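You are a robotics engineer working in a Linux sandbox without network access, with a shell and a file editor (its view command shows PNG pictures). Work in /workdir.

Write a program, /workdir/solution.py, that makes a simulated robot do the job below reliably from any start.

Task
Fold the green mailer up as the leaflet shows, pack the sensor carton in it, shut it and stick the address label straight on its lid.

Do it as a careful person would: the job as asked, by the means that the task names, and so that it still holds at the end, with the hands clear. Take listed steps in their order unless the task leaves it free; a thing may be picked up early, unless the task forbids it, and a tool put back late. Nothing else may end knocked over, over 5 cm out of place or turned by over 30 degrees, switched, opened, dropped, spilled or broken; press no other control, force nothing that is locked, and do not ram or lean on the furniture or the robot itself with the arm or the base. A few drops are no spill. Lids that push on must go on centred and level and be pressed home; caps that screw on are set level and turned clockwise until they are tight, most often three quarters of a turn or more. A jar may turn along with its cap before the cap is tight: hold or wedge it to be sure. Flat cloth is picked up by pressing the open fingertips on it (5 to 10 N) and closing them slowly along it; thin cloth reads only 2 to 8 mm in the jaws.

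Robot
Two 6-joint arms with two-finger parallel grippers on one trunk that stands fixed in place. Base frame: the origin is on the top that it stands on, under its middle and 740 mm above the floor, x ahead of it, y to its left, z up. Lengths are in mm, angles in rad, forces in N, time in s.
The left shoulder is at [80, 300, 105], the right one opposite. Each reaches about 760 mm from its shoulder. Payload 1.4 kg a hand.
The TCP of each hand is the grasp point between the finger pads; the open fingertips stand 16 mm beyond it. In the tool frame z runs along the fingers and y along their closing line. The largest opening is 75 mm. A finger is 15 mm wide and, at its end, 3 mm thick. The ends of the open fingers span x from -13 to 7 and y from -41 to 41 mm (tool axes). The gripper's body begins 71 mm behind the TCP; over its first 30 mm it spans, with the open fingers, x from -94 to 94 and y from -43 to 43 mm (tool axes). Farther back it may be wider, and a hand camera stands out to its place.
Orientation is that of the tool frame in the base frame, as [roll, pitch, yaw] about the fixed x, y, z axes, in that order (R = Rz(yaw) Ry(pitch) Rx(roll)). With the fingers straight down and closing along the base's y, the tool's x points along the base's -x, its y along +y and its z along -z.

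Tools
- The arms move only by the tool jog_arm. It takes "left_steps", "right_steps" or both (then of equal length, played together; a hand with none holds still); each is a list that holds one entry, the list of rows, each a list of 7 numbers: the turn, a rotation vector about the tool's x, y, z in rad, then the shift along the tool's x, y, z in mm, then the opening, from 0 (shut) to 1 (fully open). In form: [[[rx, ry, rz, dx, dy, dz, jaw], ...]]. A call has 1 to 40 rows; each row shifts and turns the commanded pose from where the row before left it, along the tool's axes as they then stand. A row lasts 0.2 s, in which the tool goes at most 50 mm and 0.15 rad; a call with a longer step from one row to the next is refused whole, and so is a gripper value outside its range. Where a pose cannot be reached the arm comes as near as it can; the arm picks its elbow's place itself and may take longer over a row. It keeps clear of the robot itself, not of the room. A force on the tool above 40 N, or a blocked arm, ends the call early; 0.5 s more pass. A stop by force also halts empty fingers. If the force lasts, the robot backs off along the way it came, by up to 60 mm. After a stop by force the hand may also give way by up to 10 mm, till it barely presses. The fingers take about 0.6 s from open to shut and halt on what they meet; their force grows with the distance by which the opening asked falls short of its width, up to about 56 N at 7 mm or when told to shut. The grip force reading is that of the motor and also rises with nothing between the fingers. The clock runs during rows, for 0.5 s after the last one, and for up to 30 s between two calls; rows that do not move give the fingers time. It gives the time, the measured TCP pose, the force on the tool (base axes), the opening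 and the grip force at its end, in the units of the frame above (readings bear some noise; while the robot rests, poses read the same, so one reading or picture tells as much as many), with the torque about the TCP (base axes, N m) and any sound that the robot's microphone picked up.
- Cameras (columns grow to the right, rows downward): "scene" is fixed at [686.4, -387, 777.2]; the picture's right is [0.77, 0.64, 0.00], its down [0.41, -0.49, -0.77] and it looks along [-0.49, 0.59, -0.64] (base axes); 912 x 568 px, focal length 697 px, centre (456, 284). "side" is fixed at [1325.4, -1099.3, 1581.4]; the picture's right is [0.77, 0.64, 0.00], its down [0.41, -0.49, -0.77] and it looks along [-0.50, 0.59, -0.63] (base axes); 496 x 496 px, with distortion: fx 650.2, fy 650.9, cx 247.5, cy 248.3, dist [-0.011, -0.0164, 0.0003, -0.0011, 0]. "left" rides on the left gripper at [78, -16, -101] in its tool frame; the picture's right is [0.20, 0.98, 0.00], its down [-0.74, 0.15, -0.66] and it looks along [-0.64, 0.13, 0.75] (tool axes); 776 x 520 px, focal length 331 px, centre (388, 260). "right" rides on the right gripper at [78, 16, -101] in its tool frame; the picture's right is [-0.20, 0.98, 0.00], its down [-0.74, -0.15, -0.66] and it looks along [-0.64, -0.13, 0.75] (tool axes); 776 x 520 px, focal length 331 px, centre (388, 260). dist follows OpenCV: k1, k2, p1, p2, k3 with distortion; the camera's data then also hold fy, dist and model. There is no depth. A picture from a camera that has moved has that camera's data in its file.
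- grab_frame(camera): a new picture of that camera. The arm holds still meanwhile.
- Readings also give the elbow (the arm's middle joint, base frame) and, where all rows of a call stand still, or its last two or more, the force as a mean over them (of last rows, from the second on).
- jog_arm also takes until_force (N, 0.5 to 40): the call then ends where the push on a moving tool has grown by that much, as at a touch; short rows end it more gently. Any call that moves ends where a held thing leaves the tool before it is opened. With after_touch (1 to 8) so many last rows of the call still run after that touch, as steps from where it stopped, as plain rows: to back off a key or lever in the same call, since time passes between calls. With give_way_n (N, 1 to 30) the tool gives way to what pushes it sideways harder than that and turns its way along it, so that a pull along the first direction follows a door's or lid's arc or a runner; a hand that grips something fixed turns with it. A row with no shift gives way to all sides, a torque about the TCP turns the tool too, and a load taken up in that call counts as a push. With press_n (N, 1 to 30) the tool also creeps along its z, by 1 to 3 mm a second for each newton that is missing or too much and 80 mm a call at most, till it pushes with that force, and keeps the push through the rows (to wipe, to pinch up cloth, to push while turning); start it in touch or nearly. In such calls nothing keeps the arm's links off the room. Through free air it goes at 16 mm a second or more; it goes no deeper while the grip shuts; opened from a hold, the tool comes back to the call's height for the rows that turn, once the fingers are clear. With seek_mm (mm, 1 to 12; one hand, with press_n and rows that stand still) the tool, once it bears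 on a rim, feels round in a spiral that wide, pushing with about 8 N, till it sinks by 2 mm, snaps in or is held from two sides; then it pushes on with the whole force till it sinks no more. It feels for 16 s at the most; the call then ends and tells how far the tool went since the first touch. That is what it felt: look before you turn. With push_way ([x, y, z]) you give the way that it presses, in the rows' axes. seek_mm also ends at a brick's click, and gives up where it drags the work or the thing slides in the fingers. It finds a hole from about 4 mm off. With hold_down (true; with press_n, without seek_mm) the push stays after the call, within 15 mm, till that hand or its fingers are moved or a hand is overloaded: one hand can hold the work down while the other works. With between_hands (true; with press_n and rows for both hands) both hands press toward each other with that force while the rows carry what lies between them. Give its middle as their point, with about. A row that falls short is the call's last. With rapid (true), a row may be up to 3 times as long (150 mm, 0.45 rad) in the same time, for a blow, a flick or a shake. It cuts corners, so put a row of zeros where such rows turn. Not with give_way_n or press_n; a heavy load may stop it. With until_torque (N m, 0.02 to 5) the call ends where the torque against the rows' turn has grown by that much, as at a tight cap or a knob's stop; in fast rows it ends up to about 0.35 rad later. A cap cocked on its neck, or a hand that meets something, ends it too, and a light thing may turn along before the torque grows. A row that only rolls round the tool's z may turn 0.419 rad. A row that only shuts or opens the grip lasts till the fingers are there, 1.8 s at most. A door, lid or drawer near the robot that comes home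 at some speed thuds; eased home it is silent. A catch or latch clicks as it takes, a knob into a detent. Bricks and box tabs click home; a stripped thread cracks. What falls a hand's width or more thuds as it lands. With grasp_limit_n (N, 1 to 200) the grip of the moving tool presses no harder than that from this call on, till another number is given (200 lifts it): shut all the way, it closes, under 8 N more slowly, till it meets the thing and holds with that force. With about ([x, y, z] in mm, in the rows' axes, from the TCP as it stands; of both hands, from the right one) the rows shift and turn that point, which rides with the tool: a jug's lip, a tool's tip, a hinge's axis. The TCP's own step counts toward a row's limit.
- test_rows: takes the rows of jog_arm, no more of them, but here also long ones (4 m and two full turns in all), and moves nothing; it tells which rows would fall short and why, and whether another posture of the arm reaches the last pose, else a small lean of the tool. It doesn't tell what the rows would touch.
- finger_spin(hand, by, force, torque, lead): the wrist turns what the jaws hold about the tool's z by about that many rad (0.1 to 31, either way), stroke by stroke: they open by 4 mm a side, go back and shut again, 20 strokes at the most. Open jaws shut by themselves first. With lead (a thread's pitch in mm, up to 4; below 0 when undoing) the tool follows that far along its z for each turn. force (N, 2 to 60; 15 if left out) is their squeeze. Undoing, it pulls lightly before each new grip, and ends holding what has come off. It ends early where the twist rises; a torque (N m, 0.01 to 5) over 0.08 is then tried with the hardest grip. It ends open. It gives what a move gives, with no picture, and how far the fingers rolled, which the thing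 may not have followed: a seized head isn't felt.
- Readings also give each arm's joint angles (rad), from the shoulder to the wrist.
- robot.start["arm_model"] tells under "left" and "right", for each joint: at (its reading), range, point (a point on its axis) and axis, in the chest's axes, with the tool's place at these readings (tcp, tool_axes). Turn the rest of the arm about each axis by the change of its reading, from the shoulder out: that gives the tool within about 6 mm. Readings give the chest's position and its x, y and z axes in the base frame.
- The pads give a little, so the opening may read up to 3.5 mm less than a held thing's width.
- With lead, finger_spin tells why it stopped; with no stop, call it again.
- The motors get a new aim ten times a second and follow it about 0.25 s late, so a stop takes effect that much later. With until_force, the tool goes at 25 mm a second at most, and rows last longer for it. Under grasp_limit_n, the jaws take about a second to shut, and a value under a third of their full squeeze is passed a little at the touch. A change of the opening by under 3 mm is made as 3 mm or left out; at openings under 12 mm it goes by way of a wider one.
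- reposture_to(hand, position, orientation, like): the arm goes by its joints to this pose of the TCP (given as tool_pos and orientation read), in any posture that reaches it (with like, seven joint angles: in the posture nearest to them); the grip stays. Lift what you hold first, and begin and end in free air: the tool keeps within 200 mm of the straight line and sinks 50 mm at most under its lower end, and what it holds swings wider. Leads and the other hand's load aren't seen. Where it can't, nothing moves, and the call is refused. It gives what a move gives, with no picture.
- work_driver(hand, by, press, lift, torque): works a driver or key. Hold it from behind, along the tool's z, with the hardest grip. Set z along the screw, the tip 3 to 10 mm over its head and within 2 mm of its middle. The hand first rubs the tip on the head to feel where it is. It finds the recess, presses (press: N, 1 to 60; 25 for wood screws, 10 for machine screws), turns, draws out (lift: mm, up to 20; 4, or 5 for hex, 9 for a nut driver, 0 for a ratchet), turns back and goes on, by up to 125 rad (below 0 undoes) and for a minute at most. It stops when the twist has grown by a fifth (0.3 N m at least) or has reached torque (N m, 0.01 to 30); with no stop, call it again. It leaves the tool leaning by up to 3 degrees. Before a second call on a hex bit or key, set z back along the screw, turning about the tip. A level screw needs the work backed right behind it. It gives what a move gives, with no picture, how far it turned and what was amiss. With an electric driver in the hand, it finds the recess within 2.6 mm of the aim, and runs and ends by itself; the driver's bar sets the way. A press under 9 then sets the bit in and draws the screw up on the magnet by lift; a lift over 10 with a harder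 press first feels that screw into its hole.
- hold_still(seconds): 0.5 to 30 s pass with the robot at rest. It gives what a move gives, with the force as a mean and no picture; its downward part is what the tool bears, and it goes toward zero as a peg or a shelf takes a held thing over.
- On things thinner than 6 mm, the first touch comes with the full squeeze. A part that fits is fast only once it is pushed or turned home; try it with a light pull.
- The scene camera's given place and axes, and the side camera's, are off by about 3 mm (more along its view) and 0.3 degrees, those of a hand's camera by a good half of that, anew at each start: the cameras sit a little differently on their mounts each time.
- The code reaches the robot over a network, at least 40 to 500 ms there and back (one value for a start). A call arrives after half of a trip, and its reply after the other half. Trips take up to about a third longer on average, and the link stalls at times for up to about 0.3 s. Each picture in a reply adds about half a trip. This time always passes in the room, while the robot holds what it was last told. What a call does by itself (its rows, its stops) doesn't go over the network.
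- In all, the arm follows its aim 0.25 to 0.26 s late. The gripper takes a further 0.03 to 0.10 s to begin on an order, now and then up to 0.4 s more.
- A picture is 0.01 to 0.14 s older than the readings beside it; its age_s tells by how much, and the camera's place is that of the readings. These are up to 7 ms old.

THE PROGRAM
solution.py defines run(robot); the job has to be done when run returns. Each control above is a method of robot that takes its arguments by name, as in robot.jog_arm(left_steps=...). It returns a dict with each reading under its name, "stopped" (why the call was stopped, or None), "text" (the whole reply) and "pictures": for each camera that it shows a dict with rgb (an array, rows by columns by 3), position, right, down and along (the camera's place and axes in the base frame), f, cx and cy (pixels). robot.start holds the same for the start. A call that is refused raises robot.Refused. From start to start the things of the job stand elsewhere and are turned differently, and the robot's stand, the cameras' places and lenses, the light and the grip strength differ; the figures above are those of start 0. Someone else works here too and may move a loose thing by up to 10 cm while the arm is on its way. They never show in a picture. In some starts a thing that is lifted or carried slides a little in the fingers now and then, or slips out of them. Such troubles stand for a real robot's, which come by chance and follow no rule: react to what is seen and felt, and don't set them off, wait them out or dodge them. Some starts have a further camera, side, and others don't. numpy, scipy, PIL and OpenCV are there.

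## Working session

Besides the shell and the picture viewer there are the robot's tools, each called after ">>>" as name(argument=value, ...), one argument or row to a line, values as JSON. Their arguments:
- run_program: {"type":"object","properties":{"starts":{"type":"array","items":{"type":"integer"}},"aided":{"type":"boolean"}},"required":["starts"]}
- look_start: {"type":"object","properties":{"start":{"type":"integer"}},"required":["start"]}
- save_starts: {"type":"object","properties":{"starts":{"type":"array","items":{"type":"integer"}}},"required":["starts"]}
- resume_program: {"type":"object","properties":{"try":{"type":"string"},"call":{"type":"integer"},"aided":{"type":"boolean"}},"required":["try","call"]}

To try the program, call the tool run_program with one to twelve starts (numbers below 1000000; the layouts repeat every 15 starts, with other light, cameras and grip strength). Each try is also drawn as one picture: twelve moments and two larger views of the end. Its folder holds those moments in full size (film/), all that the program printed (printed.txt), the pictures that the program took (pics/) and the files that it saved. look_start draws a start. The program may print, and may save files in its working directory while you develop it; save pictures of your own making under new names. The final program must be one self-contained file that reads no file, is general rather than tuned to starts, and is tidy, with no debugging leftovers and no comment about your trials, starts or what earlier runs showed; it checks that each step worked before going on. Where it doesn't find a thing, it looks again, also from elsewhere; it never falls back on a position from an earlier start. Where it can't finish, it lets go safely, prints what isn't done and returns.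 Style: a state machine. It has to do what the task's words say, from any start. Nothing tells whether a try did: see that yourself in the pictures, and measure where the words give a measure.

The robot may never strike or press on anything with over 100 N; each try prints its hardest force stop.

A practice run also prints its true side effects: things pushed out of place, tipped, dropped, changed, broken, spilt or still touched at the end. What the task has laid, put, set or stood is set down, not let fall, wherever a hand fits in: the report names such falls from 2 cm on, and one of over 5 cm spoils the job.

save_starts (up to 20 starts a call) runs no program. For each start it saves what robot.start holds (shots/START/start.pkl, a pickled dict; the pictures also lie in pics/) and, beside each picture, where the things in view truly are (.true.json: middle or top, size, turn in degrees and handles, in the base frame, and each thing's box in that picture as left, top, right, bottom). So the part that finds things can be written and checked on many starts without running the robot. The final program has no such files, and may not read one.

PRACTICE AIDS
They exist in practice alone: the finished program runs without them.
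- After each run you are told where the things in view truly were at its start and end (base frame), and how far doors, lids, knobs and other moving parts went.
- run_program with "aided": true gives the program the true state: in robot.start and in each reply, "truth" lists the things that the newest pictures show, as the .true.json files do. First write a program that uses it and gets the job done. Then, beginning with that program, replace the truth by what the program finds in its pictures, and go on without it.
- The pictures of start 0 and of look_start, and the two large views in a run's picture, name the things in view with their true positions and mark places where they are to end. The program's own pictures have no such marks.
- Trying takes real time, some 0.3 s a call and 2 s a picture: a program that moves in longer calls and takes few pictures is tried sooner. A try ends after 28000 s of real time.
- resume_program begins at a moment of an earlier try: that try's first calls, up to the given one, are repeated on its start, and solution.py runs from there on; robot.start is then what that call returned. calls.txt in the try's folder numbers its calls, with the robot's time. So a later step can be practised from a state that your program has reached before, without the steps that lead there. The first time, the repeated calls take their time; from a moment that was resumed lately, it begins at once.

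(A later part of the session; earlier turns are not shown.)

```bash
cd /workdir; cat src/d_fold.py
```

```text
from c_motion import *
from contextlib import suppress
from functools import lru_cache, partial


# ---------------------------------------------------------------- working the card

LID_BACK = 8  # degrees by which the lid is kept leaning back
GRIP = 48    # N
EAR_STAGES = (-25, 0, 35, 70, 105, 145)
WORKER = {1: RIGHT, -1: LEFT}
WINGS = {hand: ("wing", side) for side, hand in WORKER.items()}
LOCKED = {"outer": 90, "top": 86, "inner": 94, "front ear": 90, "back ear": 90}
SPRUNG = {"outer": 52, "top": 50, "inner": 60, "front ear": 86, "back ear": 85}
KEEPS = 0.6  # share of a fold that stays after it has been held for some seconds


@lru_cache(maxsize=500)
def frames_at(x, y, yaw, *angles):
    return panel_frames(frame((x, y, 0), rot(Z, yaw)), dict(zip(CREASES, angles)))


class Folder(Cell):
    """Ways to watch the mailer, and to lift, grip, drag and fold its panels."""

    def __init__(self, robot):
        super().__init__(robot)
        self.views, self.riders = [], {}

    def posed(self, folds=(), place=None):
        """The panels' frames with some creases, or the mailer's place, changed."""
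        folds = dict(folds)
        return frames_at(*(self.tracker["base"] if place is None else place),
                         *(folds.get(name, self.tracker.angle(name)) for name in CREASES))

    def expect(self, folds=(), sigma=6.0, shift=3.0, place=None):
        """Tell the tracker what a move should have done."""
        for name, angle in dict(folds).items():
            if name not in self.tracker.fixed:
                self.tracker.reset(name, angle, sigma)
        if place is not None:
            self.tracker["base"][:] = place
        self.tracker.loosen("base", [shift, shift, shift / 2])

    def view(self, camera, covering=()):
        picture = self.robot.grab_frame(camera=camera)["pictures"][camera]
        riders = [apply(self.tracker.base(), corners) for corners in self.riders.values()]
        return self.tracker.prepare(View(camera, picture, self.readings), [*self.things.values(), *riders, *covering])

    def look(self, *hands, covering=()):
        """Bring the tracker up to date with the scene camera and these hands' cameras."""
        self.views = [self.view(camera, covering) for camera in (*hands, "scene")]
        if not self.tracker.update(self.views):
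            raise Failed("lost sight of the mailer")

    def viewpoints(self, hand, target, distances, steepness, room=30, most_tilt=50):
        """Up to 40 poses from which a hand's camera looks down at a point, with joint angles and way of looking."""
        random, obstacles = np.random.default_rng(0), Obstacles(self, hand, other=self.where(opposite(hand)))
        side, found = 1 if hand == LEFT else -1, []
        eye, gaze = vec(78, -16 * side, -101), unit((-0.35, 0.07 * side, 0.93))
        for first, tilt, second in random.random((4000, 3)) * (360, most_tilt, 360):
            R = rot(Z, first) @ rot(Y, 180 + tilt) @ rot(Z, second)
            if -(R @ gaze)[2] > sin(steepness) and len(found) < 40:
                pose = placed(target - R @ gaze * random.uniform(*distances), R, eye)
                q = self.arms[hand].solve(pose)
                if self.arms[hand].margin(q) > 0.15 and obstacles.room(q, 0) > room:
                    found.append((pose, q, R @ gaze))
        return found

    def calibrate(self, hand, count):
        """Look at the mailer from several sides, so that the tracker learns the arm's errors. Gives the views."""
        self.park(opposite(hand))
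        poses, used = self.viewpoints(hand, apply(self.tracker.base(), -15 * X), (210, 310), 38), [self.joints(hand)]
        views = []
        for index in range(count if poses else 0):
            gaps = [min(np.linalg.norm((q - old) * (1, 1, 1, 1, 1, 0.6)) for old in used) for _, q, _ in poses]
            pose, q, _ = poses[np.argmax(gaps) if index else np.argmin(gaps)]
            used.append(q)
            self.travel(hand, pose)
            self.look(hand)
            views.append(self.views[0])
        return views

    def view_from_above(self, point, distances=(230, 300)):
        """Pictures of a point by the nearer hand, from a new side: one, or none if it can't get there."""
        hand = LEFT if point[1] > 0 else RIGHT
        self.park(opposite(hand))
        poses = [(np.abs(q - self.joints(hand)).max(), pose)
                 for pose, q, _ in self.viewpoints(hand, point, distances, 65)]
        if not poses:
            return []
        self.travel(hand, min(poses, key=lambda entry: (entry[0] < 0.3, entry[0]))[1])
        return [self.view(hand)]

    def seek(self, what, finder, views):
        """A thing's place and the view that shows it: one of these, else by following hints and searching the table."""
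        spots, hints = list(cuboid((130, 300), range(-520, 521, 260), [40])), []
        spots.sort(key=lambda spot: np.linalg.norm(spot - self.tracker.base()[:3, 3]))
        while spots:
            for view in views:
                self.tracker.hide_robot(view)
                place, sure = finder(view)
                if sure:
                    return place, view
                if place is not None and sum(np.linalg.norm(place[:2] - hint) < 80 for hint in hints) < 3:
                    hints.append(place[:2])
                    spots.insert(0, vec(*place[:2], 40))
            views = self.view_from_above(spots.pop(0))
        raise Failed("did not find " + what)

    def arrive(self, hand, steps):
        first, planned = next(iter(steps)), self.tracker["base"].copy()
        self.travel(hand, first.pose, first.gap)
        self.look(hand)
        if np.abs((self.tracker["base"] - planned) * (1, 1, 2)).max() > 16:
            raise Failed("the mailer is not where it was")

    def approach(self, what, steps_of, options):
        """Choose a plan for one hand, go to its first step and look from there."""
        try:
            for self.berth in BERTHS:
                hand, details = self.choose(what, steps_of, options)
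                self.park(opposite(hand))
                with suppress(Crowded):
                    self.arrive(hand, steps_of(*details))
                    if self.passes(hand, self.aims(hand, [step for step in steps_of(*details) if not step.beside])):
                        self.trace(what, hand, details)
                        return hand, details
            raise Failed("found no room between the arms to " + what)
        finally:
            self.berth = BERTHS[0]

    def press_steps(self, spot, heading, pitch, roll):
        """The shut fingers come down on a spot of the base."""
        base = self.tracker.base()
        R = base[:3, :3] @ aimed(heading, pitch, roll)
        down = placed(apply(base, (*spot, CARD + 3 * cos(pitch))), R, TIP)
        return [Step(frame(20 * Z - R[:, 2] * 25) @ down), Step(frame(4 * Z) @ down),
                *[Step(frame(-2 * Z) @ down, force=-2 * Z)] * 3, Step(down, force=-7 * Z)]

    def pin_down(self, hand):
        """Hold the base down with a fingertip, clear of the back wall's way up; the front wall may give a little."""
        side, front = 1 if hand == LEFT else -1, self.tracker.angle("front") - 12
        stages = [self.posed({"front": front}), self.posed({"front": front, "back": 90, "lid": 0})]

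        def steps_of(*aim):
            above, *_, down = self.press_steps(*aim)
            return [above] + [Step(down.pose, frames=frames, touch=["base"]) for frames in stages]

        options = [(-u / 10, hand, ((u, -side * v), side * heading, pitch, side * roll)) for u, v, heading, pitch, roll
                   in product((15, 27), (30, 55), (130, 150, 170), (60, 70, 80), (135, 180, -135))]
        _, aim = self.approach("hold the base down", steps_of, options)
        self.move(hand, self.press_steps(*aim)[:-1], 10)
        self.hold_down(hand, 22, 0)
        self.trace("pins", hand)
        self.expect(shift=2)

    def slide(self, shift):
        """Draw the flat blank along the table under a fingertip."""
        def steps_of(*aim):
            steps = self.press_steps((-35, 0), *aim)
            return steps + [Step(frame(shift * t) @ steps[-1].pose, force=4 * unit(shift) - 8 * Z)
                            for t in (0, 0.65, 1.3)]

        options = [(pitch / 10, hand, (heading, pitch, roll))
                   for hand, heading, pitch, roll in product(HANDS, (0, 90, -90), (90, 70, 50), (0, 180))]
        hand, details = self.approach("slide the blank", steps_of, options)
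        self.move(hand, steps_of(*details), 10)
        self.trace("slid", hand)
        pose = self.pose(hand)
        self.move(hand, [Step(pose), Step(frame(20 * Z - pose[:3, 2] * 25) @ pose)], 12)
        self.expect(shift=5 + 0.25 * np.linalg.norm(shift), place=self.tracker["base"] + 0.9 * shift)
        self.look(hand)

    # The front wall is first lifted where it juts over the table's edge: one fingertip presses behind
    # its crease, the other takes its cut edge, and the hand swings about the first.

    def pinch_steps(self, across, swing, flip):
        panel, frames = PANELS["front"], self.posed()
        outward, axis = (frames["base"][:3, :3] @ v for v in (panel.outward, panel.axis))
        R = attitude(-Z, flip * axis)
        side = np.sign(R[:, 1] @ outward)
        edge = apply(frames["front"], (HALF_DEPTH + WALL, across, CARD / 2))
        behind = min(22.0, 68 - WALL * cos(self.tracker.angle("front")))
        press = apply(frames["base"], (HALF_DEPTH - behind, across, CARD))
        dip = min(0.0, edge[2] - 13.5)

        def step(height, gap, force, turned):
            inner = TIP - side * (gap / 2 + 1.5) * Y
            pose = placed(press - outward * 1.5 + height * Z, rot(axis, turned) @ R, inner)
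            return Step(pose, gap, -force * Z, inner, axis * 3 * (turned - dip), frames, ["front"])

        return [step(40 + edge[2], 75, 0, dip), step(5, 75, 0, dip), step(-2, 75, 2, dip), step(0, 75, 18, dip)] + [
            step(0, 67 - 12 * t * t, 18 + 4 * t, dip + (swing - dip) * t) for t in np.linspace(0, 1, 8)] + [
            step(45, 75, 0, swing)]

    def overhang(self, across):
        return apply(self.tracker.base(), (HALF_DEPTH + WALL, across, 0))[0] - self.table_edge

    def pinch_up(self, places):
        options = [(swing / 2, hand, (across, swing, flip))
                   for swing, hand, across, flip in product((45, 38, 31, 24), HANDS, places, SIDES)]
        hand, details = self.approach("lift the front wall", self.pinch_steps, options)
        steps = self.pinch_steps(*details)
        for step in steps[4:-1]:
            step.gap = 0
        self.move(hand, steps[:2], 20)
        self.trim(hand, steps[1], np.eye(3)[:2], 1)
        outward = self.tracker.base()[:3, 0]
        for _ in range(3):
            self.move(hand, steps[1:2] + steps[2:3] * 3 + steps[3:4], 6)
            self.trace("pressed", hand)
            miss = outward @ apply(steps[3].pose - self.pose(hand), TIP)
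            if abs(miss) < 3.5:
                break
            self.move(hand, steps[1:2], 6)
            self.correction[hand] += outward * miss
        self.move(hand, steps[4:5] * 3, 20, grasp_limit_n=9)
        self.trace("pinched", hand)
        self.move(hand, steps[5:-1], 10, turn=0.06)
        self.trace("swung", hand)
        self.wait(4)
        self.move(hand, [Step(steps[-2].pose, 75)], 20)
        self.move(hand, steps[-1:], 20)
        rest = self.tracker.angle("front")
        self.expect({"front": max(rest, 0.5 * rest + 0.8 * details[1])}, 10, 6)
        self.look(hand)

    # A raised panel is gripped by its faces; the fingers may come steeper than it stands.

    def grip_step(self, name, grip, frames, gap=0.0, back=0.0, **load):
        spot, lean, flip = grip
        panel = PANELS[name]
        along, closing = panel.axis * sin(lean) - panel.outward * cos(lean), flip * Z
        R = np.array([cross(closing, along), closing, along]).T
        pose = frames[name] @ placed(vec(*spot, CARD / 2) + panel.outward * back, R, TIP)
        return Step(pose, gap, frames=frames, touch=[name], **load)

    def grip_depth(self, name, grip):
        return PANELS[name].length - PANELS[name].outward @ (vec(*grip[0], 0) - PANELS[name].crease)

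    def scoop_steps(self, name, grip, steep):
        """From clear of the panel's edge to round it, with open fingers that stand at the angle `steep`."""
        depth, spot = self.grip_depth(name, grip), (*grip[0], CARD / 2)
        frames, final = self.posed(), self.posed({name: steep})
        span = depth * sin(steep - self.tracker.angle(name))
        for back in (depth + 12, 0):
            step = self.grip_step(name, grip, final, span + CARD + 22, back)
            step.pose[:3, 3] += apply(frames[name], spot) - apply(final[name], spot) - final[name][:3, 2] * span / 2
            step.frames = frames
            yield step

    def scoop(self, hand, name, grip, steep):
        """The fingers wedge the panel lightly, then bend it to their own angle as they shut."""
        steps = list(self.scoop_steps(name, grip, steep))
        self.move(hand, steps[:1])
        self.trim(hand, steps[0], times=1)
        self.move(hand, steps[1:], 12)
        self.trace("around", hand)
        if steep - self.tracker.angle(name) > 15:
            self.set_gap(hand, 0, grasp_limit_n=8)
            self.trace("wedged", hand)
        self.move(hand, [self.grip_step(name, grip, self.posed({name: steep}))], 4, grasp_limit_n=GRIP)
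        if self.gap(hand) > 3.5:
            self.set_gap(hand, 0)
        self.trace("gripped", hand)
        if not 1 < self.gap(hand) < 6:
            self.let_go(hand, name, grip)
            raise Failed("the fingers missed a panel")
        self.expect({name: steep}, 3, 4)

    def let_go(self, hand, name, grip):
        self.draw_off(hand, 24, (self.grip_depth(name, grip) + 16) / cos(grip[1]))

    def drag_way(self, goal):
        """Places that lead the mailer to the goal, turning it clockwise, clear of the other things."""
        start = self.tracker["base"].copy()
        outline = apply(inv(self.tracker.base()), np.vstack([apply(T, PANELS[name].cloud[::4])
                                                             for name, T in self.posed({"front": 90}).items()]))
        feet = [BALL * 55 + foot for foot in (0, *(arm.points[1] for arm in self.arms.values()))]
        things = cKDTree(np.vstack([*self.things.values(), *feet])[:, :2])
        turn = goal[2] - start[2]
        count = int(max(abs(turn) / 14, np.linalg.norm(goal[:2] - start[:2]) / 30)) + 1
        way = [start]
        for left in range(count, 0, -1):
            plain = way[-1] + (goal - way[-1]) / left
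            turned = (outline @ rot(Z, plain[2]).T)[:, :2]

            def cost(place):
                room = things.query(turned + place[:2], distance_upper_bound=60)[0].min()
                return (np.linalg.norm(place - plain) + 4 * max(0, 30 - room)
                        + 4 * max(0, place[0] + turned[:, 0].mean() - self.table_edge + 35))
< truncated lines 294-375 >
...em(), self.tracker.base()
        self.expect(shift=5, place=place)
        self.play({hand: [(unloaded, 0), (self.tracker.base() @ inv(before) @ unloaded, 0)]}, 12)
        self.draw_off(hand, gap, 45)
        self.look(hand)

    def fold_front(self, top, place):
        """Bend the front wall over to `top`, and take the mailer to a place on the way back."""
        rest, start = self.tracker.angle("front"), self.tracker["base"].copy()
        settled = max(rest, KEEPS * top)

        def sweep(grip, angles, moved=0.0):
            return [self.grip_step("front", grip, self.posed({"front": angle}, start + (place - start) * moved),
                                   force=-4 * Z) for angle in angles]

        def steps_of(grip, steep):
            yield from self.scoop_steps("front", grip, steep)
            yield from sweep(grip, (100, top)) + sweep(grip, [settled], 1)

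        options = [(-extra / 8, hand, (grip, rest + extra))
                   for extra, hand, grip in product((0, 12, 24), HANDS, self.front_grips(28))]
        hand, (grip, steep) = self.approach("fold the front wall", steps_of, options)
        self.scoop(hand, "front", grip, steep)
        self.move(hand, sweep(grip, np.linspace(steep, top, 8)[1:]))
        self.trace("over", hand)
        self.wait(9)
        placed_there = self.grip_step("front", grip, self.posed({"front": settled}, place))
        self.move(hand, sweep(grip, np.linspace(top, settled, 6)[1:]) + [placed_there])
        self.trim(hand, placed_there, np.eye(3)[:2], 1)
        self.expect({"front": settled}, 4, 6, place)
        self.let_go(hand, "front", grip)
        self.look(hand)

    # The back wall is folded by a wing of the lid: up and past plumb while the other hand holds the mailer,
    # then on while the hand itself pushes the crease onto the table.

    def back_step(self, wing, grip, back, bend, push=0.0, moment=0.0):
        """`push` (N) is downward, `moment` (N mm) is the one that the back wall's crease resists with."""
        frames = self.posed({"back": back, "lid": -LID_BACK * min(1, back / 60), wing: bend})
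        forward = (moment / WALL + push * cos(back)) / max(sin(back), 0.5)
        step = self.grip_step(wing, grip, frames, force=forward * frames["base"][:3, 0] - push * Z)
        step.point = apply(inv(step.pose), apply(frames["lid"], (-115, wing[1] * 30, 0)))
        step.touch += ["lid"]
        return step

    def wing_grips(self, hand, leans):
        side = WINGS[hand][1]
        return [((-180, side * 103), side * lean, flip) for lean, flip in product(leans, SIDES)]

    def raise_back(self, hand, top):
        rest, wing = self.tracker.angle("back"), WINGS[hand]

        def raising(grip, bend, last, count):
            return [self.back_step(wing, grip, rest + (top - rest) * t, bend + (last - bend) * t, 0, 200 * t)
                    for t in np.linspace(0, 1, count)]

        def steps_of(grip, bend, last):
            return [*self.scoop_steps(wing, grip, bend), *raising(grip, bend, last, 4),
                    self.back_step(wing, grip, KEEPS * top, last)]

        options = [(-(bend + last) / 4, hand, (grip, bend, last)) for grip, bend, last
                   in product(self.wing_grips(hand, (-30, -15, 0, 15, 30)), (15, 25, 35, 45), (0, 15, 30))
                   if last <= bend]
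        _, (grip, bend, last) = self.approach("raise the back wall", steps_of, options)
        self.scoop(hand, wing, grip, bend)
        self.move(hand, raising(grip, bend, last, 10)[1:])
        self.trace("up", hand)
        self.wait(6)
        self.move(hand, [self.back_step(wing, grip, back, last) for back in np.linspace(top, KEEPS * top, 5)[1:]])
        self.expect({"back": KEEPS * top, "lid": 0, wing: last}, 6, 3)
        self.let_go(hand, wing, grip)
        self.expect({wing: max(0, 0.5 * bend - 8)}, 6, 1)
        self.look(hand)

    def fold_back(self, hand, top):
        """Stand the back wall plumb, after bending it on to `top` if that is more."""
        rest, wing, held = self.tracker.angle("back"), WINGS[hand], min(top, 112)

        def steps_of(grip, bend, last):
            steps = [*self.scoop_steps(wing, grip, bend), self.back_step(wing, grip, held, bend),
                     self.back_step(wing, grip, top, last)]
            steps[-1].beside = Step(PARKING[opposite(hand)]) if top > held else None
            return steps

        def step(back, slack):
            moment = max(0, 32 + 2 * back - slack)
            push = min(np.interp(back, (70, 110), (3, 12)), max(4, moment / WALL / max(0.01, -cos(back))))
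            return self.back_step(wing, grip, back, np.interp(back, (held, 160), (bend, last)), push, moment)

        grips = self.wing_grips(hand, (-60, -45, -30, -15, 15, 22, 30, 45, 60))
        options = [(-(bend - last) / 6, hand, (grip, bend + self.tracker.angle(wing), last))
                   for grip, bend, last in product(grips, (0, 12, 24), (0, -24, -36))]
        _, (grip, bend, last) = self.approach("fold the back wall", steps_of, options)
        self.scoop(hand, wing, grip, bend)
        self.move(hand, [step(back, 0 if top > held else 90) for back in np.linspace(rest, held, 8)[1:]])
        self.trace("held", hand)
        if top > held:
            self.expect({"back": held, "lid": -LID_BACK, wing: bend}, 6, 2)
            self.release()
            self.park(opposite(hand))
            self.trace("alone", hand)
            self.move(hand, [step(back, 0) for back in np.linspace(held, top, 6)[1:]])
            self.trace("over", hand)
            self.trim(hand, step(top, 0), np.eye(3)[2:])
            self.trace("trimmed", hand)
            self.wait(8)
            self.correction[hand][:] = 0
            self.move(hand, [step(back, 3.5 * (top - back)) for back in np.linspace(top, 94, 7)[1:]])
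        self.move(hand, [self.back_step(wing, grip, 94, 0, 0, 80)])
        self.trim(hand, self.back_step(wing, grip, 94, 0))
        self.trace("returned", hand)
        self.wait(3)
        self.expect({"back": 87, "lid": 0, wing: 0}, 6, 6)
        self.let_go(hand, wing, grip)
        self.look(hand)

    # An ear is swept round by the shut fingers.

    def touching(self, name, spot, R, frames):
        """The pose at which the shut fingers just touch the outside of a panel, their tip by `spot`."""
        pose = placed(apply(frames[name], (*spot, 0)), R, TIP)
        fingers = np.vstack([part.cloud for part in self.arms[LEFT].hand_parts(0)[:2]])
        local = apply(inv(frames[name]) @ pose, fingers)
        depth = local[PANELS[name].depth_inside(local[:, :2]) > -2, 2].max()
        return frame(-frames[name][:3, 2] * depth) @ pose

    def ear_steps(self, name, top, aims, height, count=5):
        """`aims` are the fingers' heading (from straight inward to the back), pitch and roll at EAR_STAGES."""
        panel, rest = PANELS[name], self.tracker.angle(name)
        side, spot = name[1], (np.sign(panel.corners[0, 0]) * (HALF_DEPTH + height), name[1] * 127)
        steps = []
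        for angle in [rest - 25, *np.linspace(rest, top, count)]:
            heading, pitch, roll = (np.interp(angle, EAR_STAGES, values) for values in aims)
            R = self.tracker.base()[:3, :3] @ aimed(-side * (90 + heading), pitch, side * roll)
            frames = self.posed({name: angle})
            push = max(0, panel.stiffness * min(angle - rest, 0.42 * angle + 7) / 38)
            steps.append(Step(self.touching(name, spot, R, frames), force=push * frames[name][:3, 2],
                              frames=self.posed({name: max(angle, rest)}), touch=[name]))
        pose = steps[0].pose
        return [Step(frame(-pose[:3, 2] * 35) @ pose)] + steps

    def fold_ear(self, name, top):
        hand, rest = WORKER[name[1]], self.tracker.angle(name)
        if name[0] == "back ear":
            aims = [(vec(10, 35, 60, 78, 82, 92) + turn, vec(45, 38, 43, 44, 42, 36) + tilt,
                     vec(-60, -85, -120, -145, -158, -180) + roll)
                    for turn, tilt, roll in product((0, -10, -20), (0, -5, 6), (0, -12, 12))]
        else:
            aims = [np.outer(aim, np.ones(6)) for aim in product((10, -5, -20), (35, 50, 65), (0, 90, -90, 180))]
        options = [(-height / 2, hand, (top, aim, height)) for aim, height in product(aims, (14, 20, 26))]
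        hand, details = self.approach("fold an ear", partial(self.ear_steps, name), options)
        steps = self.ear_steps(name, *details, 12)
        self.move(hand, steps, 12)
        self.trace("swept", hand)
        self.trim(hand, steps[-1])
        self.trace("trimmed", hand)
        self.wait(7)
        self.expect({name: max(rest, 0.57 * top)}, 6, 2)
        self.tracker.loosen(name[0][:-4], 7 if name[0] == "back ear" else 1)
        self.correction[hand][:] = 0
        self.move(hand, self.ear_steps(name, *details)[::-1], 15)
        self.look(hand)

    # A side flap lies flat. Tipping the mailer onto it by the front wall starts its crease.

    def tipped(self, side, angle):
        base = self.tracker.base() @ turn_about(vec(0, side * HALF_WIDTH, 0), X, -side * angle)
        angles = {name: self.tracker.angle(name) for name in CREASES}
        return panel_frames(base, {**angles, "front": 88, ("outer", side): max(angle, angles["outer", side])})

    def tip_over(self, side, top):
        self.release()
        rest = self.tracker.angle("front")

        def tipping(grip, angles):
            for angle in angles:
                frames = self.tipped(side, angle)
                step = self.grip_step("front", grip, frames, force=-5 * Z * min(1, angle / 15))
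                step.point = apply(inv(step.pose), apply(frames["outer", side], (50, side * 135, 0)))
                yield step

        def steps_of(grip):
            return [*self.scoop_steps("front", grip, rest), *tipping(grip, (0, top / 2, top))]

        options = [(side * grip[0][1] / 8, hand, (grip,)) for hand, grip in product(HANDS, self.front_grips(26))]
        hand, (grip,) = self.approach("tip the mailer", steps_of, options)
        self.scoop(hand, "front", grip, rest)
        self.move(hand, list(tipping(grip, np.linspace(0, top, 7))))
        self.trace("tipped", hand)
        self.wait(5)
        self.move(hand, list(tipping(grip, np.linspace(top, 0, 7))))
        self.trace("down", hand)
        self.expect({"front": 85, ("outer", side): 0.5 * top}, 7, 8)
        self.let_go(hand, "front", grip)
        self.look(hand)

    # The side is rolled up by the open hand: the upper fingertip leads the inner wall up, over and down
    # into the mailer, and the lower one comes to bear on the outer wall.

    def roll_step(self, side, hold, outer, curl, reach, pitch, gap, push):
        """The upper fingertip is on the inner wall, `reach` from its crease, and pushes it with `push` N."""
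        along, first, last, flip = hold
        lean = np.interp(outer + curl, (45, 125), (first, last))
        frames = self.posed({("outer", side): outer, ("top", side): curl, ("inner", side): curl, "lid": -LID_BACK})
        fingers = vec(0, -side * cos(pitch), -sin(pitch)) * cos(lean) - X * sin(lean)
        closing = flip * vec(0, -side * sin(pitch), cos(pitch))
        R = self.tracker.base()[:3, :3] @ np.array([cross(closing, fingers), closing, fingers]).T
        upper = TIP + flip * Y * (gap / 2 + np.interp(curl, (20, 60), (3, 0)))
        wall = frames["inner", side]
        pose = placed(apply(wall, (along, side * (153 + reach), -7 * sin(lean))), R, upper)
        touch = [(name, side) for name in ("outer", "top", "inner")]
        return Step(pose, gap, push * wall[:3, 2], upper, frames=frames, touch=touch)

    def roll_steps(self, side, hold, low, depth=45):
        rest, outward = self.tracker.angle(("outer", side)), self.tracker.base()[:3, 1] * side
        step = partial(self.roll_step, side, hold)
        if self.tracker.angle(("inner", side)) < 25:
            first = step(rest, 0, 42, low, 14, 0)
            under = frame(-9 * Z) @ first.pose
            lifting = [Step(frame(34 * outward) @ under, 14), Step(under, 14, touch=first.touch), first,
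                       step(max(rest, 45), 3, 40, low, 20, 1.5), step(68, 8, 38, low, 45, 2),
                       step(90, 14, 37, low + 4, 66, 3), step(90, 30, 36, 48, 66, 4)]
        else:  # a side that has sprung back is curled: the lower fingertip stands it up
            first = step(90, 30, 54, 38, 75, 0)
            lifting = [Step(frame(55 * outward - 8 * Z) @ first.pose, 75, touch=first.touch), first]
        return lifting + [step(90, 45, 34, 58, 56, 4), step(90, 60, 32, 70, 42, 3), step(90, 72, 33, 82, 32, 2),
                          step(90, 80, depth, 90, 29, 0)]

    def click_home(self, hand, squeeze):
        """A hard grip takes the tabs across the base to their slots; they sink in as a light one strokes down."""
        self.set_gap(hand, 0, grasp_limit_n=200)
        if self.readings[hand + "_gripper_force"] < 35:
            self.set_gap(hand, 0)
        self.trace("shut", hand)
        unloaded = self.aim[hand]
        if self.gap(hand) < 13:
            self.set_gap(hand, 0, grasp_limit_n=squeeze)
            self.bear(hand, -(3 + squeeze) * Z)
            self.trace("light", hand)
            self.play({hand: [(frame((3 - apply(self.pose(hand), TIP)[2]) * Z) @ self.aim[hand], 0)]}, 2)
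            self.trace("down", hand)
            self.play({hand: [(frame((self.pose(hand) - unloaded)[2, 3] * Z) @ unloaded, 0)]}, 8)
        self.draw_off(hand, 29, 0)

    def roll_side(self, side):
        hand, clicks = WORKER[side], self.clicks + 2
        options = [(-abs(last - first) / 8 - low / 6, hand, ((along, first, last, flip), low))
                   for (along, last), first, flip, low
                   in product(((27, 13), (22, 20), (17, 28)), (-10, 0, 10, 20), SIDES, (25, 35, 45))]
        hand, details = self.approach("roll up a side", partial(self.roll_steps, side), options)
        self.move(hand, self.roll_steps(side, *details), 8)
        for depth, squeeze in ((45, 4), (28, 4), (49, 9), (24, 14)):
            if self.clicks < clicks:
                step = self.roll_steps(side, *details, depth)[-1]
                self.move(hand, [step], 8)
                self.trim(hand, step)
                self.wait(2)
                self.trace("rolled", hand)
                self.click_home(hand, squeeze)
        self.draw_off(hand, 24, 75)
        self.play({hand: [(frame(self.tracker.base()[:3, 1] * side * 80) @ self.aim[hand], 24)]}, 20)
        locked, sprung = ({(name, side): angle for name, angle in state.items()} for state in (LOCKED, SPRUNG))
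        self.expect(locked, 3, 3)
        if self.clicks >= clicks or self.tracker.beats([self.view(hand), self.view("scene")], sprung):
            self.tracker.fixed |= set(locked)
            self.look(hand)
        else:
            self.expect(sprung, 7, 0)
            raise Failed("the tabs of a side did not go home")
```

```bash
cd /workdir; cat src/e_pack.py; cat src/g_job.py
```

```text
from d_fold import *


# ---------------------------------------------------------------- packing and shutting

STOP = 27     # degrees: the lid, when a half-bent wing stands on its side wall
FOLDED = 150  # degrees: the tuck flap, pinched onto the lid
LEAN = 45     # degrees between the fingers and the wing that they lead down
SHUT = {"lid": 91, "tuck": 89, **{wing: 89 for wing in WINGS.values()}}


class Packer(Folder):
    """Ways to pack the carton and to shut the lid over it."""

    def note_carton(self, place):
        self.carton = place
        self.things["carton"] = apply(level(place), block(CARTON_CORNERS[0], CARTON_CORNERS[-1]))

    def carton_steps(self, lean, flip, turn, tilt, shift, slip=0.0):
        """The carton goes in tilted, so that the hand keeps off the open lid."""
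        hold = placed((0, 0, 19), attitude(vec(sin(lean), 0, -cos(lean)), flip * X), TIP)
        goal = self.tracker.base() @ frame((shift, 0, CARD + CARTON[1] / 2 * sin(tilt)), rot(Y, tilt) @ rot(Z, turn))
        start, end = level(self.carton) @ hold, goal @ frame(-slip * X) @ hold
        lifted, over = frame(78 * Z) @ start, frame(goal[:3, 2] * 74) @ end
        touch = ["carton", "base"]
        return [Step(frame(55 * Z) @ start, 75), Step(start, 75, touch=touch),
                *(Step(blend(lifted, over, t), CARTON[1], touch=touch) for t in np.linspace(0, 1, 6)),
                Step(end, CARTON[1] + 5, frames=self.posed({"lid": -14}), touch=touch)]

    def carry(self, hand, steps, pace):
        self.move(hand, [Step(step.pose) for step in steps], pace)
        if not 47 < self.gap(hand) < 62:
            raise Failed("the carton is not in the fingers")

    def pack(self):
        options = [(-abs(lean) / 10 - abs(tilt - 9) / 2, hand, (lean, flip, turn, tilt, shift))
                   for hand, lean, flip, turn, tilt, shift
                   in product(HANDS, (0, 15, -15), SIDES, (90, -90), (5, 8, 11), (-8, -4, 0, 4))]
        hand, details = self.approach("pack the carton", self.carton_steps, options)
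        self.tracker.hide_robot(self.views[0])
        place, sure = fit_carton(self.views[0], level, [self.carton])
        if not sure or np.abs(place - self.carton).max() > 20:
            raise Failed("the carton is not where it was")
        self.note_carton(place)
        steps = self.carton_steps(*details)
        self.move(hand, steps[:1])
        self.trim(hand, steps[0])
        self.move(hand, steps[1:2], 12)
        self.set_gap(hand, 0, grasp_limit_n=30)
        self.trace("gripped", hand)
        del self.things["carton"]
        try:
            self.carry(hand, steps[2:-1], 20)
            held = self.pose(hand) @ inv(steps[1].pose) @ level(place)
            self.look(hand, covering=[apply(held, CARTON_CORNERS * 1.2)])
            self.tracker.hide_robot(self.views[0])
            slip, sure = fit_carton(self.views[0], lambda n: held @ frame((n[0], 0, n[1] / 2), rot(Y, n[2] / 2)),
                                    [np.zeros(3)])
            self.trace("over", hand, (slip, sure))
            *_, over, down = self.carton_steps(*details, slip[0] * sure)
            self.carry(hand, [over], 10)
            self.trim(hand, over)
            self.carry(hand, [down], 10)
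            self.trace("down", hand)
            if self.pose(hand)[2, 3] > down.pose[2, 3] + 22:
                raise Failed("the carton caught on a wall")
        except Failed:
            if self.gap(hand) > 20:
                self.move(hand, [Step(step.pose) for step in steps[-2:0:-1]])
                self.draw_off(hand, 75, 55)
            raise
        self.draw_off(hand, CARTON[1] + 6, 70)
        self.riders["carton"] = apply(level(vec(0, 0, 90), CARD), CARTON_CORNERS)
        self.expect(shift=4)
        self.look(hand)

    # The flaps of the lid spring back too far to enter by themselves. The first hand bends its wing far over,
    # so that it stays nearly square. The second leans the lid on its own half-bent wing while the first folds
    # the tuck flap onto the lid; then it bends that wing square, and both lead the lid down.

    def wing_step(self, hand, lean, folds, place=None, gap=0.0, back=0.0, push=0.0):
        wing, frames = WINGS[hand], self.posed(folds, place)
        step = self.grip_step(wing, ((-192, wing[1] * 110), wing[1] * lean, wing[1]), frames, gap, force=-push * Z)
        step.pose = step.pose @ frame(-back * Z)
        step.point = apply(inv(step.pose), apply(frames["lid"], (-188, wing[1] * 77, 0)))
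        return step

    def wing_phases(self, first, turn):
        """Runs of steps for both hands, each with the seconds to wait after it.

        The mailer is swung aside by `turn` while the first wing is bent farthest.
        """
        second, side, start = opposite(first), WINGS[first][1], self.tracker["base"].copy()
        rests, goal = [self.tracker.angle(WINGS[hand]) for hand in (first, second)], self.station(-25 * side)
        lid = max(0, self.tracker.angle("lid"))

        def stage(angles, moved=1.0, swung=0.0, gaps=(0, 0), back=0.0, lean=25):
            folds = {"lid": lid * (1 - moved), "tuck": -8, WINGS[first]: angles[0], WINGS[second]: angles[1]}
            place = start + (goal - start) * moved + side * swung * turn * Z
            return paired({first: self.wing_step(first, 26, folds, place, gaps[0], back),
                           second: self.wing_step(second, lean, folds, place, gaps[1], back)})

        over = ((30, 0.2, 0), (60, 0.5, 0.1), (86, 0.8, 0.4), (112, 1, 0.7), (130, 1, 0.9), (144, 1, 1))
        return [([stage(rests, 0, 0, (24, 24), 40), stage(rests, 0, 0, (24, 24))], 0),
                ([stage(rests, 0)], 0),
                ([stage((max(angle, rests[0]), 0), moved, swung) for angle, moved, swung in over], 6),
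                ([stage((115, 0), 1, 0.7), stage((95, 0), 1, 0.3), stage((84, 0))], 0),
                ([stage((84, 0), gaps=(0, 16), lean=lean) for lean in (25, 25, 25, LEAN)], 0),
                ([stage((84, 0), lean=LEAN)], 0),
                ([stage((84, angle), lean=LEAN) for angle in (25, 50, 70, 86)], 3),
                ([stage((84, angle), lean=LEAN) for angle in (66, 48)], 0)]

    def together(self, stages, pace, **options):
        if not self.play({hand: self.aims(hand, [stage[hand] for stage in stages]) for hand in HANDS}, pace, **options):
            raise Failed("the hands were stopped at the lid")
        self.trace("together", LEFT)
        self.trace("", RIGHT)
        if any(stages[-1][hand].gap == 0 and not 1 < self.gap(hand) < 6 for hand in HANDS):
            raise Failed("a wing is not in the fingers")

    def crease_wings(self, first):
        """Ends with the second hand still gripping its wing."""
        def stages_of(turn):
            return [stage for stages, _ in self.wing_phases(first, turn) for stage in stages]

        _, details = self.choose("crease the wings", stages_of, [(-turn / 5, None, (turn,)) for turn in (22, 28, 34)])
        self.trace("wings", None, details)
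        for hand in HANDS:
            self.arrive(hand, [stages_of(*details)[0][hand]])
        for stages, seconds in self.wing_phases(first, *details):
            self.together(stages, 12, grasp_limit_n=GRIP)
            if seconds:
                self.wait(seconds)
        self.draw_off(first, 20, 45)
        self.expect({"lid": 0, "tuck": 0, WINGS[first]: 82, WINGS[opposite(first)]: 48}, 5, 5,
                    self.station(-25 * WINGS[first][1]))

    def lean_lid(self, hand):
        self.move(hand, [self.wing_step(hand, LEAN, {"lid": lid, WINGS[hand]: 47}, push=8)
                         for lid in (0, 10, 20, STOP + 2)], 8)
        self.trace("leans", hand)
        self.expect({"lid": STOP}, 3, 4)
        self.holding[hand] = self.aim[hand], 20
        self.look(opposite(hand))

    def straddle(self, aim, folds, reach, gap, push=0.0, down=0.0, tilt=None):
        """One fingertip is on the tuck flap, `reach` from its crease, and pushes it; the other is over the lid."""
        side, across, lean, flip = aim
        frames, slope = self.posed(folds), folds["lid"] + folds["tuck"]
        tilt = max(0, slope - folds["tuck"] / 2 - 92) if tilt is None else tilt
        R = self.tracker.base()[:3, :3] @ rot(Y, tilt)
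        along, closing = R @ vec(0, -side * sin(lean), -cos(lean)), R @ (flip * X)
        front = TIP + flip * Y * (gap / 2 + np.interp(slope - tilt, (60, 120), (3, 0)))
        point = apply(frames["tuck"], (-225 - reach, side * across, 0)) + R @ Z * 6 * sin(lean)
        return Step(placed(point, np.array([cross(closing, along), closing, along]).T, front), gap,
                    push * frames["tuck"][:3, 2] - down * Z, front, frames=frames, touch=["lid", "tuck"])

    def pushing_tuck(self, aim, angle, push=0.0):
        return self.straddle(aim, {"lid": self.tracker.angle("lid"), "tuck": angle},
                             np.interp(angle, (0, 90), (41, 37)), np.interp(angle, (70, 105), (56, 50)), push)

    def pinching_tuck(self, aim, folds, down):
        return self.straddle(aim, folds, 35, 70 * cos(folds["tuck"] / 2) + 4, down=down)

    def tuck_steps(self, *aim):
        rest, lid = self.tracker.angle("tuck"), self.tracker.angle("lid")
        steps = [self.pushing_tuck(aim, angle) for angle in (rest - 30, *np.linspace(rest, 105, 4))]
        steps[0].frames = self.posed()
        return steps + [self.pinching_tuck(aim, {"lid": lid, "tuck": angle}, 2) for angle in (125, FOLDED)]

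    def fold_tuck(self, hand):
        """The fingertip follows the flap round, pushing the harder the less it gives; then the fingers pinch it."""
        side = WINGS[hand][1]
        options = [(lean + across, hand, (side, across, lean, side)) for across, lean in product((25, 32), (43, 47))]
        _, aim = self.approach("fold the tuck flap", self.tuck_steps, options)
        steps = self.tuck_steps(*aim)
        self.trim(hand, steps[0])
        crease = frame((225, 0, -CARD / 2)) @ inv(self.posed()["lid"])
        angle, push = self.tracker.angle("tuck"), 2.0
        for _ in range(24):
            step = self.pushing_tuck(aim, angle + 12, push)
            self.move(hand, [step], 8, grasp_limit_n=GRIP)
            along, _, out = apply(crease @ self.pose(hand), step.point)
            gained = np.degrees(np.arctan2(out, -along)) + 5 - angle
            angle += max(0, gained)
            push = np.clip(push + (11 - gained) / 8, 1, 12)
            self.trace("tuck %.0f r %.0f f %.1f" % (angle, np.hypot(along, out), push), hand)
            if angle > 102:
                break
        else:
            raise Failed("the tuck flap did not give")
        steps[-2].force = step.force / 2
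        self.move(hand, steps[-2:], 8)
        self.trace("pinched", hand)
        self.expect({"tuck": FOLDED}, 6, 2)
        return aim

    def lowering_stages(self, first, aim):
        second = opposite(first)

        def stage(lid, wing, down, push=0.0, gap=0.0, back=0.0):
            folds = {"lid": lid, "tuck": FOLDED, WINGS[second]: wing}
            return paired({first: self.pinching_tuck(aim, folds, down),
                           second: self.wing_step(second, LEAN, folds, None, gap, back, push)})

        return [stage(STOP, 47, 2, 2), *(stage(STOP, wing, 2, 1) for wing in (62, 78, 93)), stage(29, 93, 3, 1),
                stage(31, 91, 5, 2), stage(37, 90, 5, 2), *(stage(37, 90, 5, 0, 16, back) for back in (0, 0, 0, 50))]

    def bearing_on_lid(self, aim, lid, tilt, gap, push):
        """The fingertip that was over the lid pushes it down; the other one is off the flap."""
        step = self.straddle(aim, {"lid": lid, "tuck": 100}, 35, gap, down=push, tilt=tilt)
        side, across, lean, flip = aim
        step.point = TIP - flip * Y * gap / 2
        point = apply(step.frames["lid"], (-190, side * across, 0)) + 6 * sin(lean) * Z
        step.pose = placed(point, step.pose[:3, :3], step.point)
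        return step

    def shutting_steps(self, aim):
        """The pinch is eased as the lid sinks, which lets the flap out behind the front wall. Then the hand
        rocks back about the fingertip on the lid, and that presses it home."""
        return ([self.pinching_tuck(aim, {"lid": lid, "tuck": tuck}, push)
                 for lid, tuck, push in ((48, FOLDED, 5), (58, 146, 6), (66, 137, 6), (73, 124, 6))],
                [self.bearing_on_lid(aim, *stage) for stage in
                 ((74, 30, 39, 6), (75, 17, 44, 6), (78, 5, 50, 6), (84, 5, 52, 7), (92, 5, 54, 8))])

    def shut_lid(self, first, aim):
        stages = self.lowering_stages(first, aim)
        del self.holding[opposite(first)]
        self.together(stages[:7], 8)
        self.together(stages[7:], 10)
        sinking, pressing = self.shutting_steps(aim)
        self.move(first, sinking, 6)
        self.trace("sunk", first)
        self.trim(first, sinking[-1], np.eye(3)[2:])
        self.trace("trimmed", first)
        self.move(first, pressing[:3], 5, turn=0.07)
        self.trace("rocked", first)
        self.move(first, pressing[3:], 5)
        self.trace("down", first)
        self.riders.clear()
        self.bear_and_leave(first, pressing[-1])

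    def bear_and_leave(self, hand, step):
        self.bear(hand, -10 * Z)
        self.trace("pressed", hand)
        self.wait(8)
        self.correction[hand][:] = 0
        self.move(hand, [Step(frame(height * Z) @ step.pose, step.gap) for height in (8, 45)], 8)
        self.trace("off", hand)
        self.expect(SHUT, 3, 4)
        self.look(hand)

    def closing_steps(self, heading, pitch, roll):
        R, lid = self.tracker.base()[:3, :3] @ aimed(180 + heading, pitch, roll), self.tracker.angle("lid")
        steps = []
        for angle, push in [(lid - 15, 0), *((angle, 6) for angle in np.linspace(lid, 92, 4))]:
            frames = self.posed({"lid": angle, "tuck": 90})
            steps.append(Step(self.touching("lid", (-205, 0), R, frames), force=-push * Z,
                              frames=self.posed({"lid": max(angle, lid)}), touch=["lid", "tuck"]))
        return steps

    def press_lid(self):
        options = [(pitch / 10 - heading / 10, hand, (WINGS[hand][1] * heading, pitch, WINGS[hand][1] * roll))
                   for hand, heading, pitch, roll in product(HANDS, (0, 30), (85, 70, 55), (180, 135, -135))]
        hand, details = self.approach("press the lid home", self.closing_steps, options)
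        steps = self.closing_steps(*details)
        self.move(hand, steps, 6)
        self.trace("down", hand)
        self.bear_and_leave(hand, steps[-1])
from f_label import *
from collections import Counter


# ---------------------------------------------------------------- the job

MOST_VISITS = 18    # to one state
MOST_FAILURES = 4   # in one state


class Job(Labeller):
    """The state machine. A state checks how things stand, does one step and names the state that comes next."""

    def survey(self):
        """find the table's edge, the mailer, the carton and the label"""
        place, view = self.seek("the mailer", find_blank, [self.view("scene")])
        self.tracker.reset("base", place, [8, 8, 3])
        self.views = [view]
        if not self.tracker.update(self.views):
            raise Failed("did not find the mailer's edges")
        sightings = []
        for what, finder, note in (("the carton", find_carton, self.note_carton),
                                   ("the label", find_label, self.note_label)):
            place, view = self.seek(what, finder, self.views)
            note(place)
            sightings.append((view, finder, note))
        self.floor = 0.0
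        views = self.calibrate(LEFT, 4) + self.calibrate(RIGHT, 3) + self.views[-1:]
        self.table_edge = find_table_edge(map(self.tracker.prepare, views))
        for view, finder, note in sightings:
            self.tracker.locate(view)
            place, sure = finder(view)
            if sure:
                note(place)
        return self.lift_front

    def lift_front(self):
        """lift the front wall"""
        if self.tracker.angle("front") > 31:
            return self.turn_round
        places = [across for across in (0, -25, 25, -45, 45) if 16 < self.overhang(across) < 46]
        if places:
            self.pinch_up(places)
        else:
            self.slide((30 - self.overhang(0)) * X)
        return self.lift_front

    def turn_round(self):
        """turn the mailer's front toward the robot"""
        goal = self.aside(1, 30)
        goal[0] = np.clip(240, goal[0] - 50, goal[0] - 42)
        if self.stands_at(goal, (30, 50, 18)):
            return self.stand_front
        self.drag(goal)
        return self.turn_round

    def stand_front(self):
        """fold the front wall"""
        if self.tracker.angle("front") > 76:
            return self.lift_back
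        self.fold_front(142, self.aside(1, 30) - 18 * X)
        return self.stand_front

    def held_for(self, side, aside=0):
        """Whether the other hand holds the mailer for work on this side; if not, it takes hold."""
        holder = WORKER[-side]
        if holder in self.holding:
            return True
        self.take(holder, self.aside(side, aside))
        return False

    def lift_back(self):
        """lift the back wall"""
        self.release()
        if self.tracker.angle("back") > 28:
            return self.stand_back
        place = self.aside(1, 30) - 18 * X
        if self.stands_at(place, (13, 30, 7)):
            self.pin_down(LEFT)
            self.raise_back(RIGHT, 85)
        else:
            self.take(LEFT, place)
        return self.lift_back

    def stand_back(self):
        """fold the back wall"""
        if self.tracker.angle("back") > 70:
            return self.fold_ears
        if self.held_for(1, 30):
            self.fold_back(RIGHT, 160)
        return self.stand_back

    def fold_ears(self):
        """fold the ears in"""
        for side, ear in product(SIDES, ("back ear", "front ear")):
            if self.tracker.angle((ear, side)) < 55:
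                if self.held_for(side):
                    self.fold_ear((ear, side), 148)
                return self.fold_ears
        return self.lock_sides

    def lock_sides(self):
        """roll the side walls over and click them home"""
        for side in (-1, 1):
            if ("inner", side) not in self.tracker.fixed:
                if min(self.tracker.angle((ear, side)) for ear in ("back ear", "front ear")) < 45:
                    return self.fold_ears
                if self.tracker.angle(("outer", side)) < 18:
                    self.tip_over(side, 52)
                elif self.held_for(side):
                    if self.tracker.angle("back") < 86 and ("inner", -side) not in self.tracker.fixed:
                        self.fold_back(WORKER[side], 94)
                    self.roll_side(side)
                return self.lock_sides
        self.expect({"front": 89, "back": 90}, 1, 0)
        self.tracker.fixed |= {"front", "back"}
        return self.pack_carton

    def pack_carton(self):
        """pack the carton"""
        if self.holding:
            self.carry_to(self.station(0))
        place, _ = self.seek("the carton", find_carton, self.views)
        if (np.abs(apply(inv(self.tracker.base()), (*place[:2], 0))[:2]) < 30).all():
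            return self.fold_flaps
        self.riders.clear()
        self.note_carton(place)
        if not self.stands_at(self.station(0), (25, 25, 12)):
            self.take(LEFT, self.station(0))
        else:
            self.pack()
        return self.pack_carton

    def fold_flaps(self):
        """fold the lid's flaps and lead them in"""
        self.crease_wings(RIGHT)
        self.lean_lid(LEFT)
        self.shut_lid(RIGHT, self.fold_tuck(RIGHT))
        return self.press_home

    def press_home(self):
        """press the lid home"""
        if self.tracker.angle("lid") > 80 and self.tracker.angle("tuck") > 75:
            self.expect(SHUT, 0.5, 2)
            self.tracker.fixed |= set(SHUT)
            return self.take_label
        self.press_lid()
        if self.tracker.angle("lid") <= 80:
            raise Failed("the lid sprang up again")
        return self.press_home

    def take_label(self):
        """take the label from its feeder"""
        self.note_label(self.seek("the label", find_label, self.view_from_above(self.label[:3, 3], (170, 230)))[0])
        self.peel()
        return self.stick_label

    def stick_label(self):
        """stick the label on the lid"""
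        amiss = self.offer_label() if self.gap(LEFT) < 5 else None
        if amiss is not None:
            self.lay(amiss)
            return self.check_label
        self.things.pop("label", None)
        return self.take_label if self.label_on_lid() is None else self.press_label

    def press_label(self):
        """press the label on"""
        self.rub_down()
        return self.check_label

    def check_label(self):
        """find the label straight on the lid"""
        amiss = self.label_on_lid()
        if amiss is None or (np.abs(amiss) > (12, 25, 10)).any():
            raise Failed("the label is not in its place")
        return self.clear_hands

    def clear_hands(self):
        """take the hands away"""
        self.withdraw()

    def withdraw(self):
        """Let go of everything and park the arms."""
        for hand in HANDS:
            if hand not in self.holding and min(Obstacles(self, hand).clearances(*self.where(hand))[:2]) < 25:
                with suppress(*self.troubles):
                    self.draw_off(hand, max(24, self.gap(hand) + 6) if self.gap(hand) > 1 else 0, 60)
        with suppress(*self.troubles):
            self.release()
        for hand in HANDS * 2:
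            with suppress(*self.troubles):
                self.park(hand)

    def recover(self):
        """Get clear and see anew how things stand."""
        self.things.pop("label", None)
        self.withdraw()
        self.tracker.loosen("base", [12, 12, 6])
        for name in set(CREASES) - self.tracker.fixed:
            self.tracker.loosen(name, 8 if abs(self.tracker.angle(name)) > 5 else 1)
        for hand in HANDS:
            with suppress(*self.troubles):
                self.calibrate(hand, 1)

    def work(self):
        state, visits, failures = self.survey, Counter(), Counter()
        while state:
            self.trace_state(state)
            visits[state.__name__] += 1
            if visits[state.__name__] > MOST_VISITS or failures[state.__name__] >= MOST_FAILURES:
                self.withdraw()
                print("Not done: could not %s, nor do what comes after that." % state.__doc__)
                return
            self.whim = 4.0 * max(0, failures[state.__name__] - 1)
            try:
                state = state()
            except self.troubles as trouble:
                print("Trying again to %s: %s." % (state.__doc__, trouble))
                failures[state.__name__] += 1
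                self.recover()
        print("Done.")


def run(robot):
    Job(robot).work()
```

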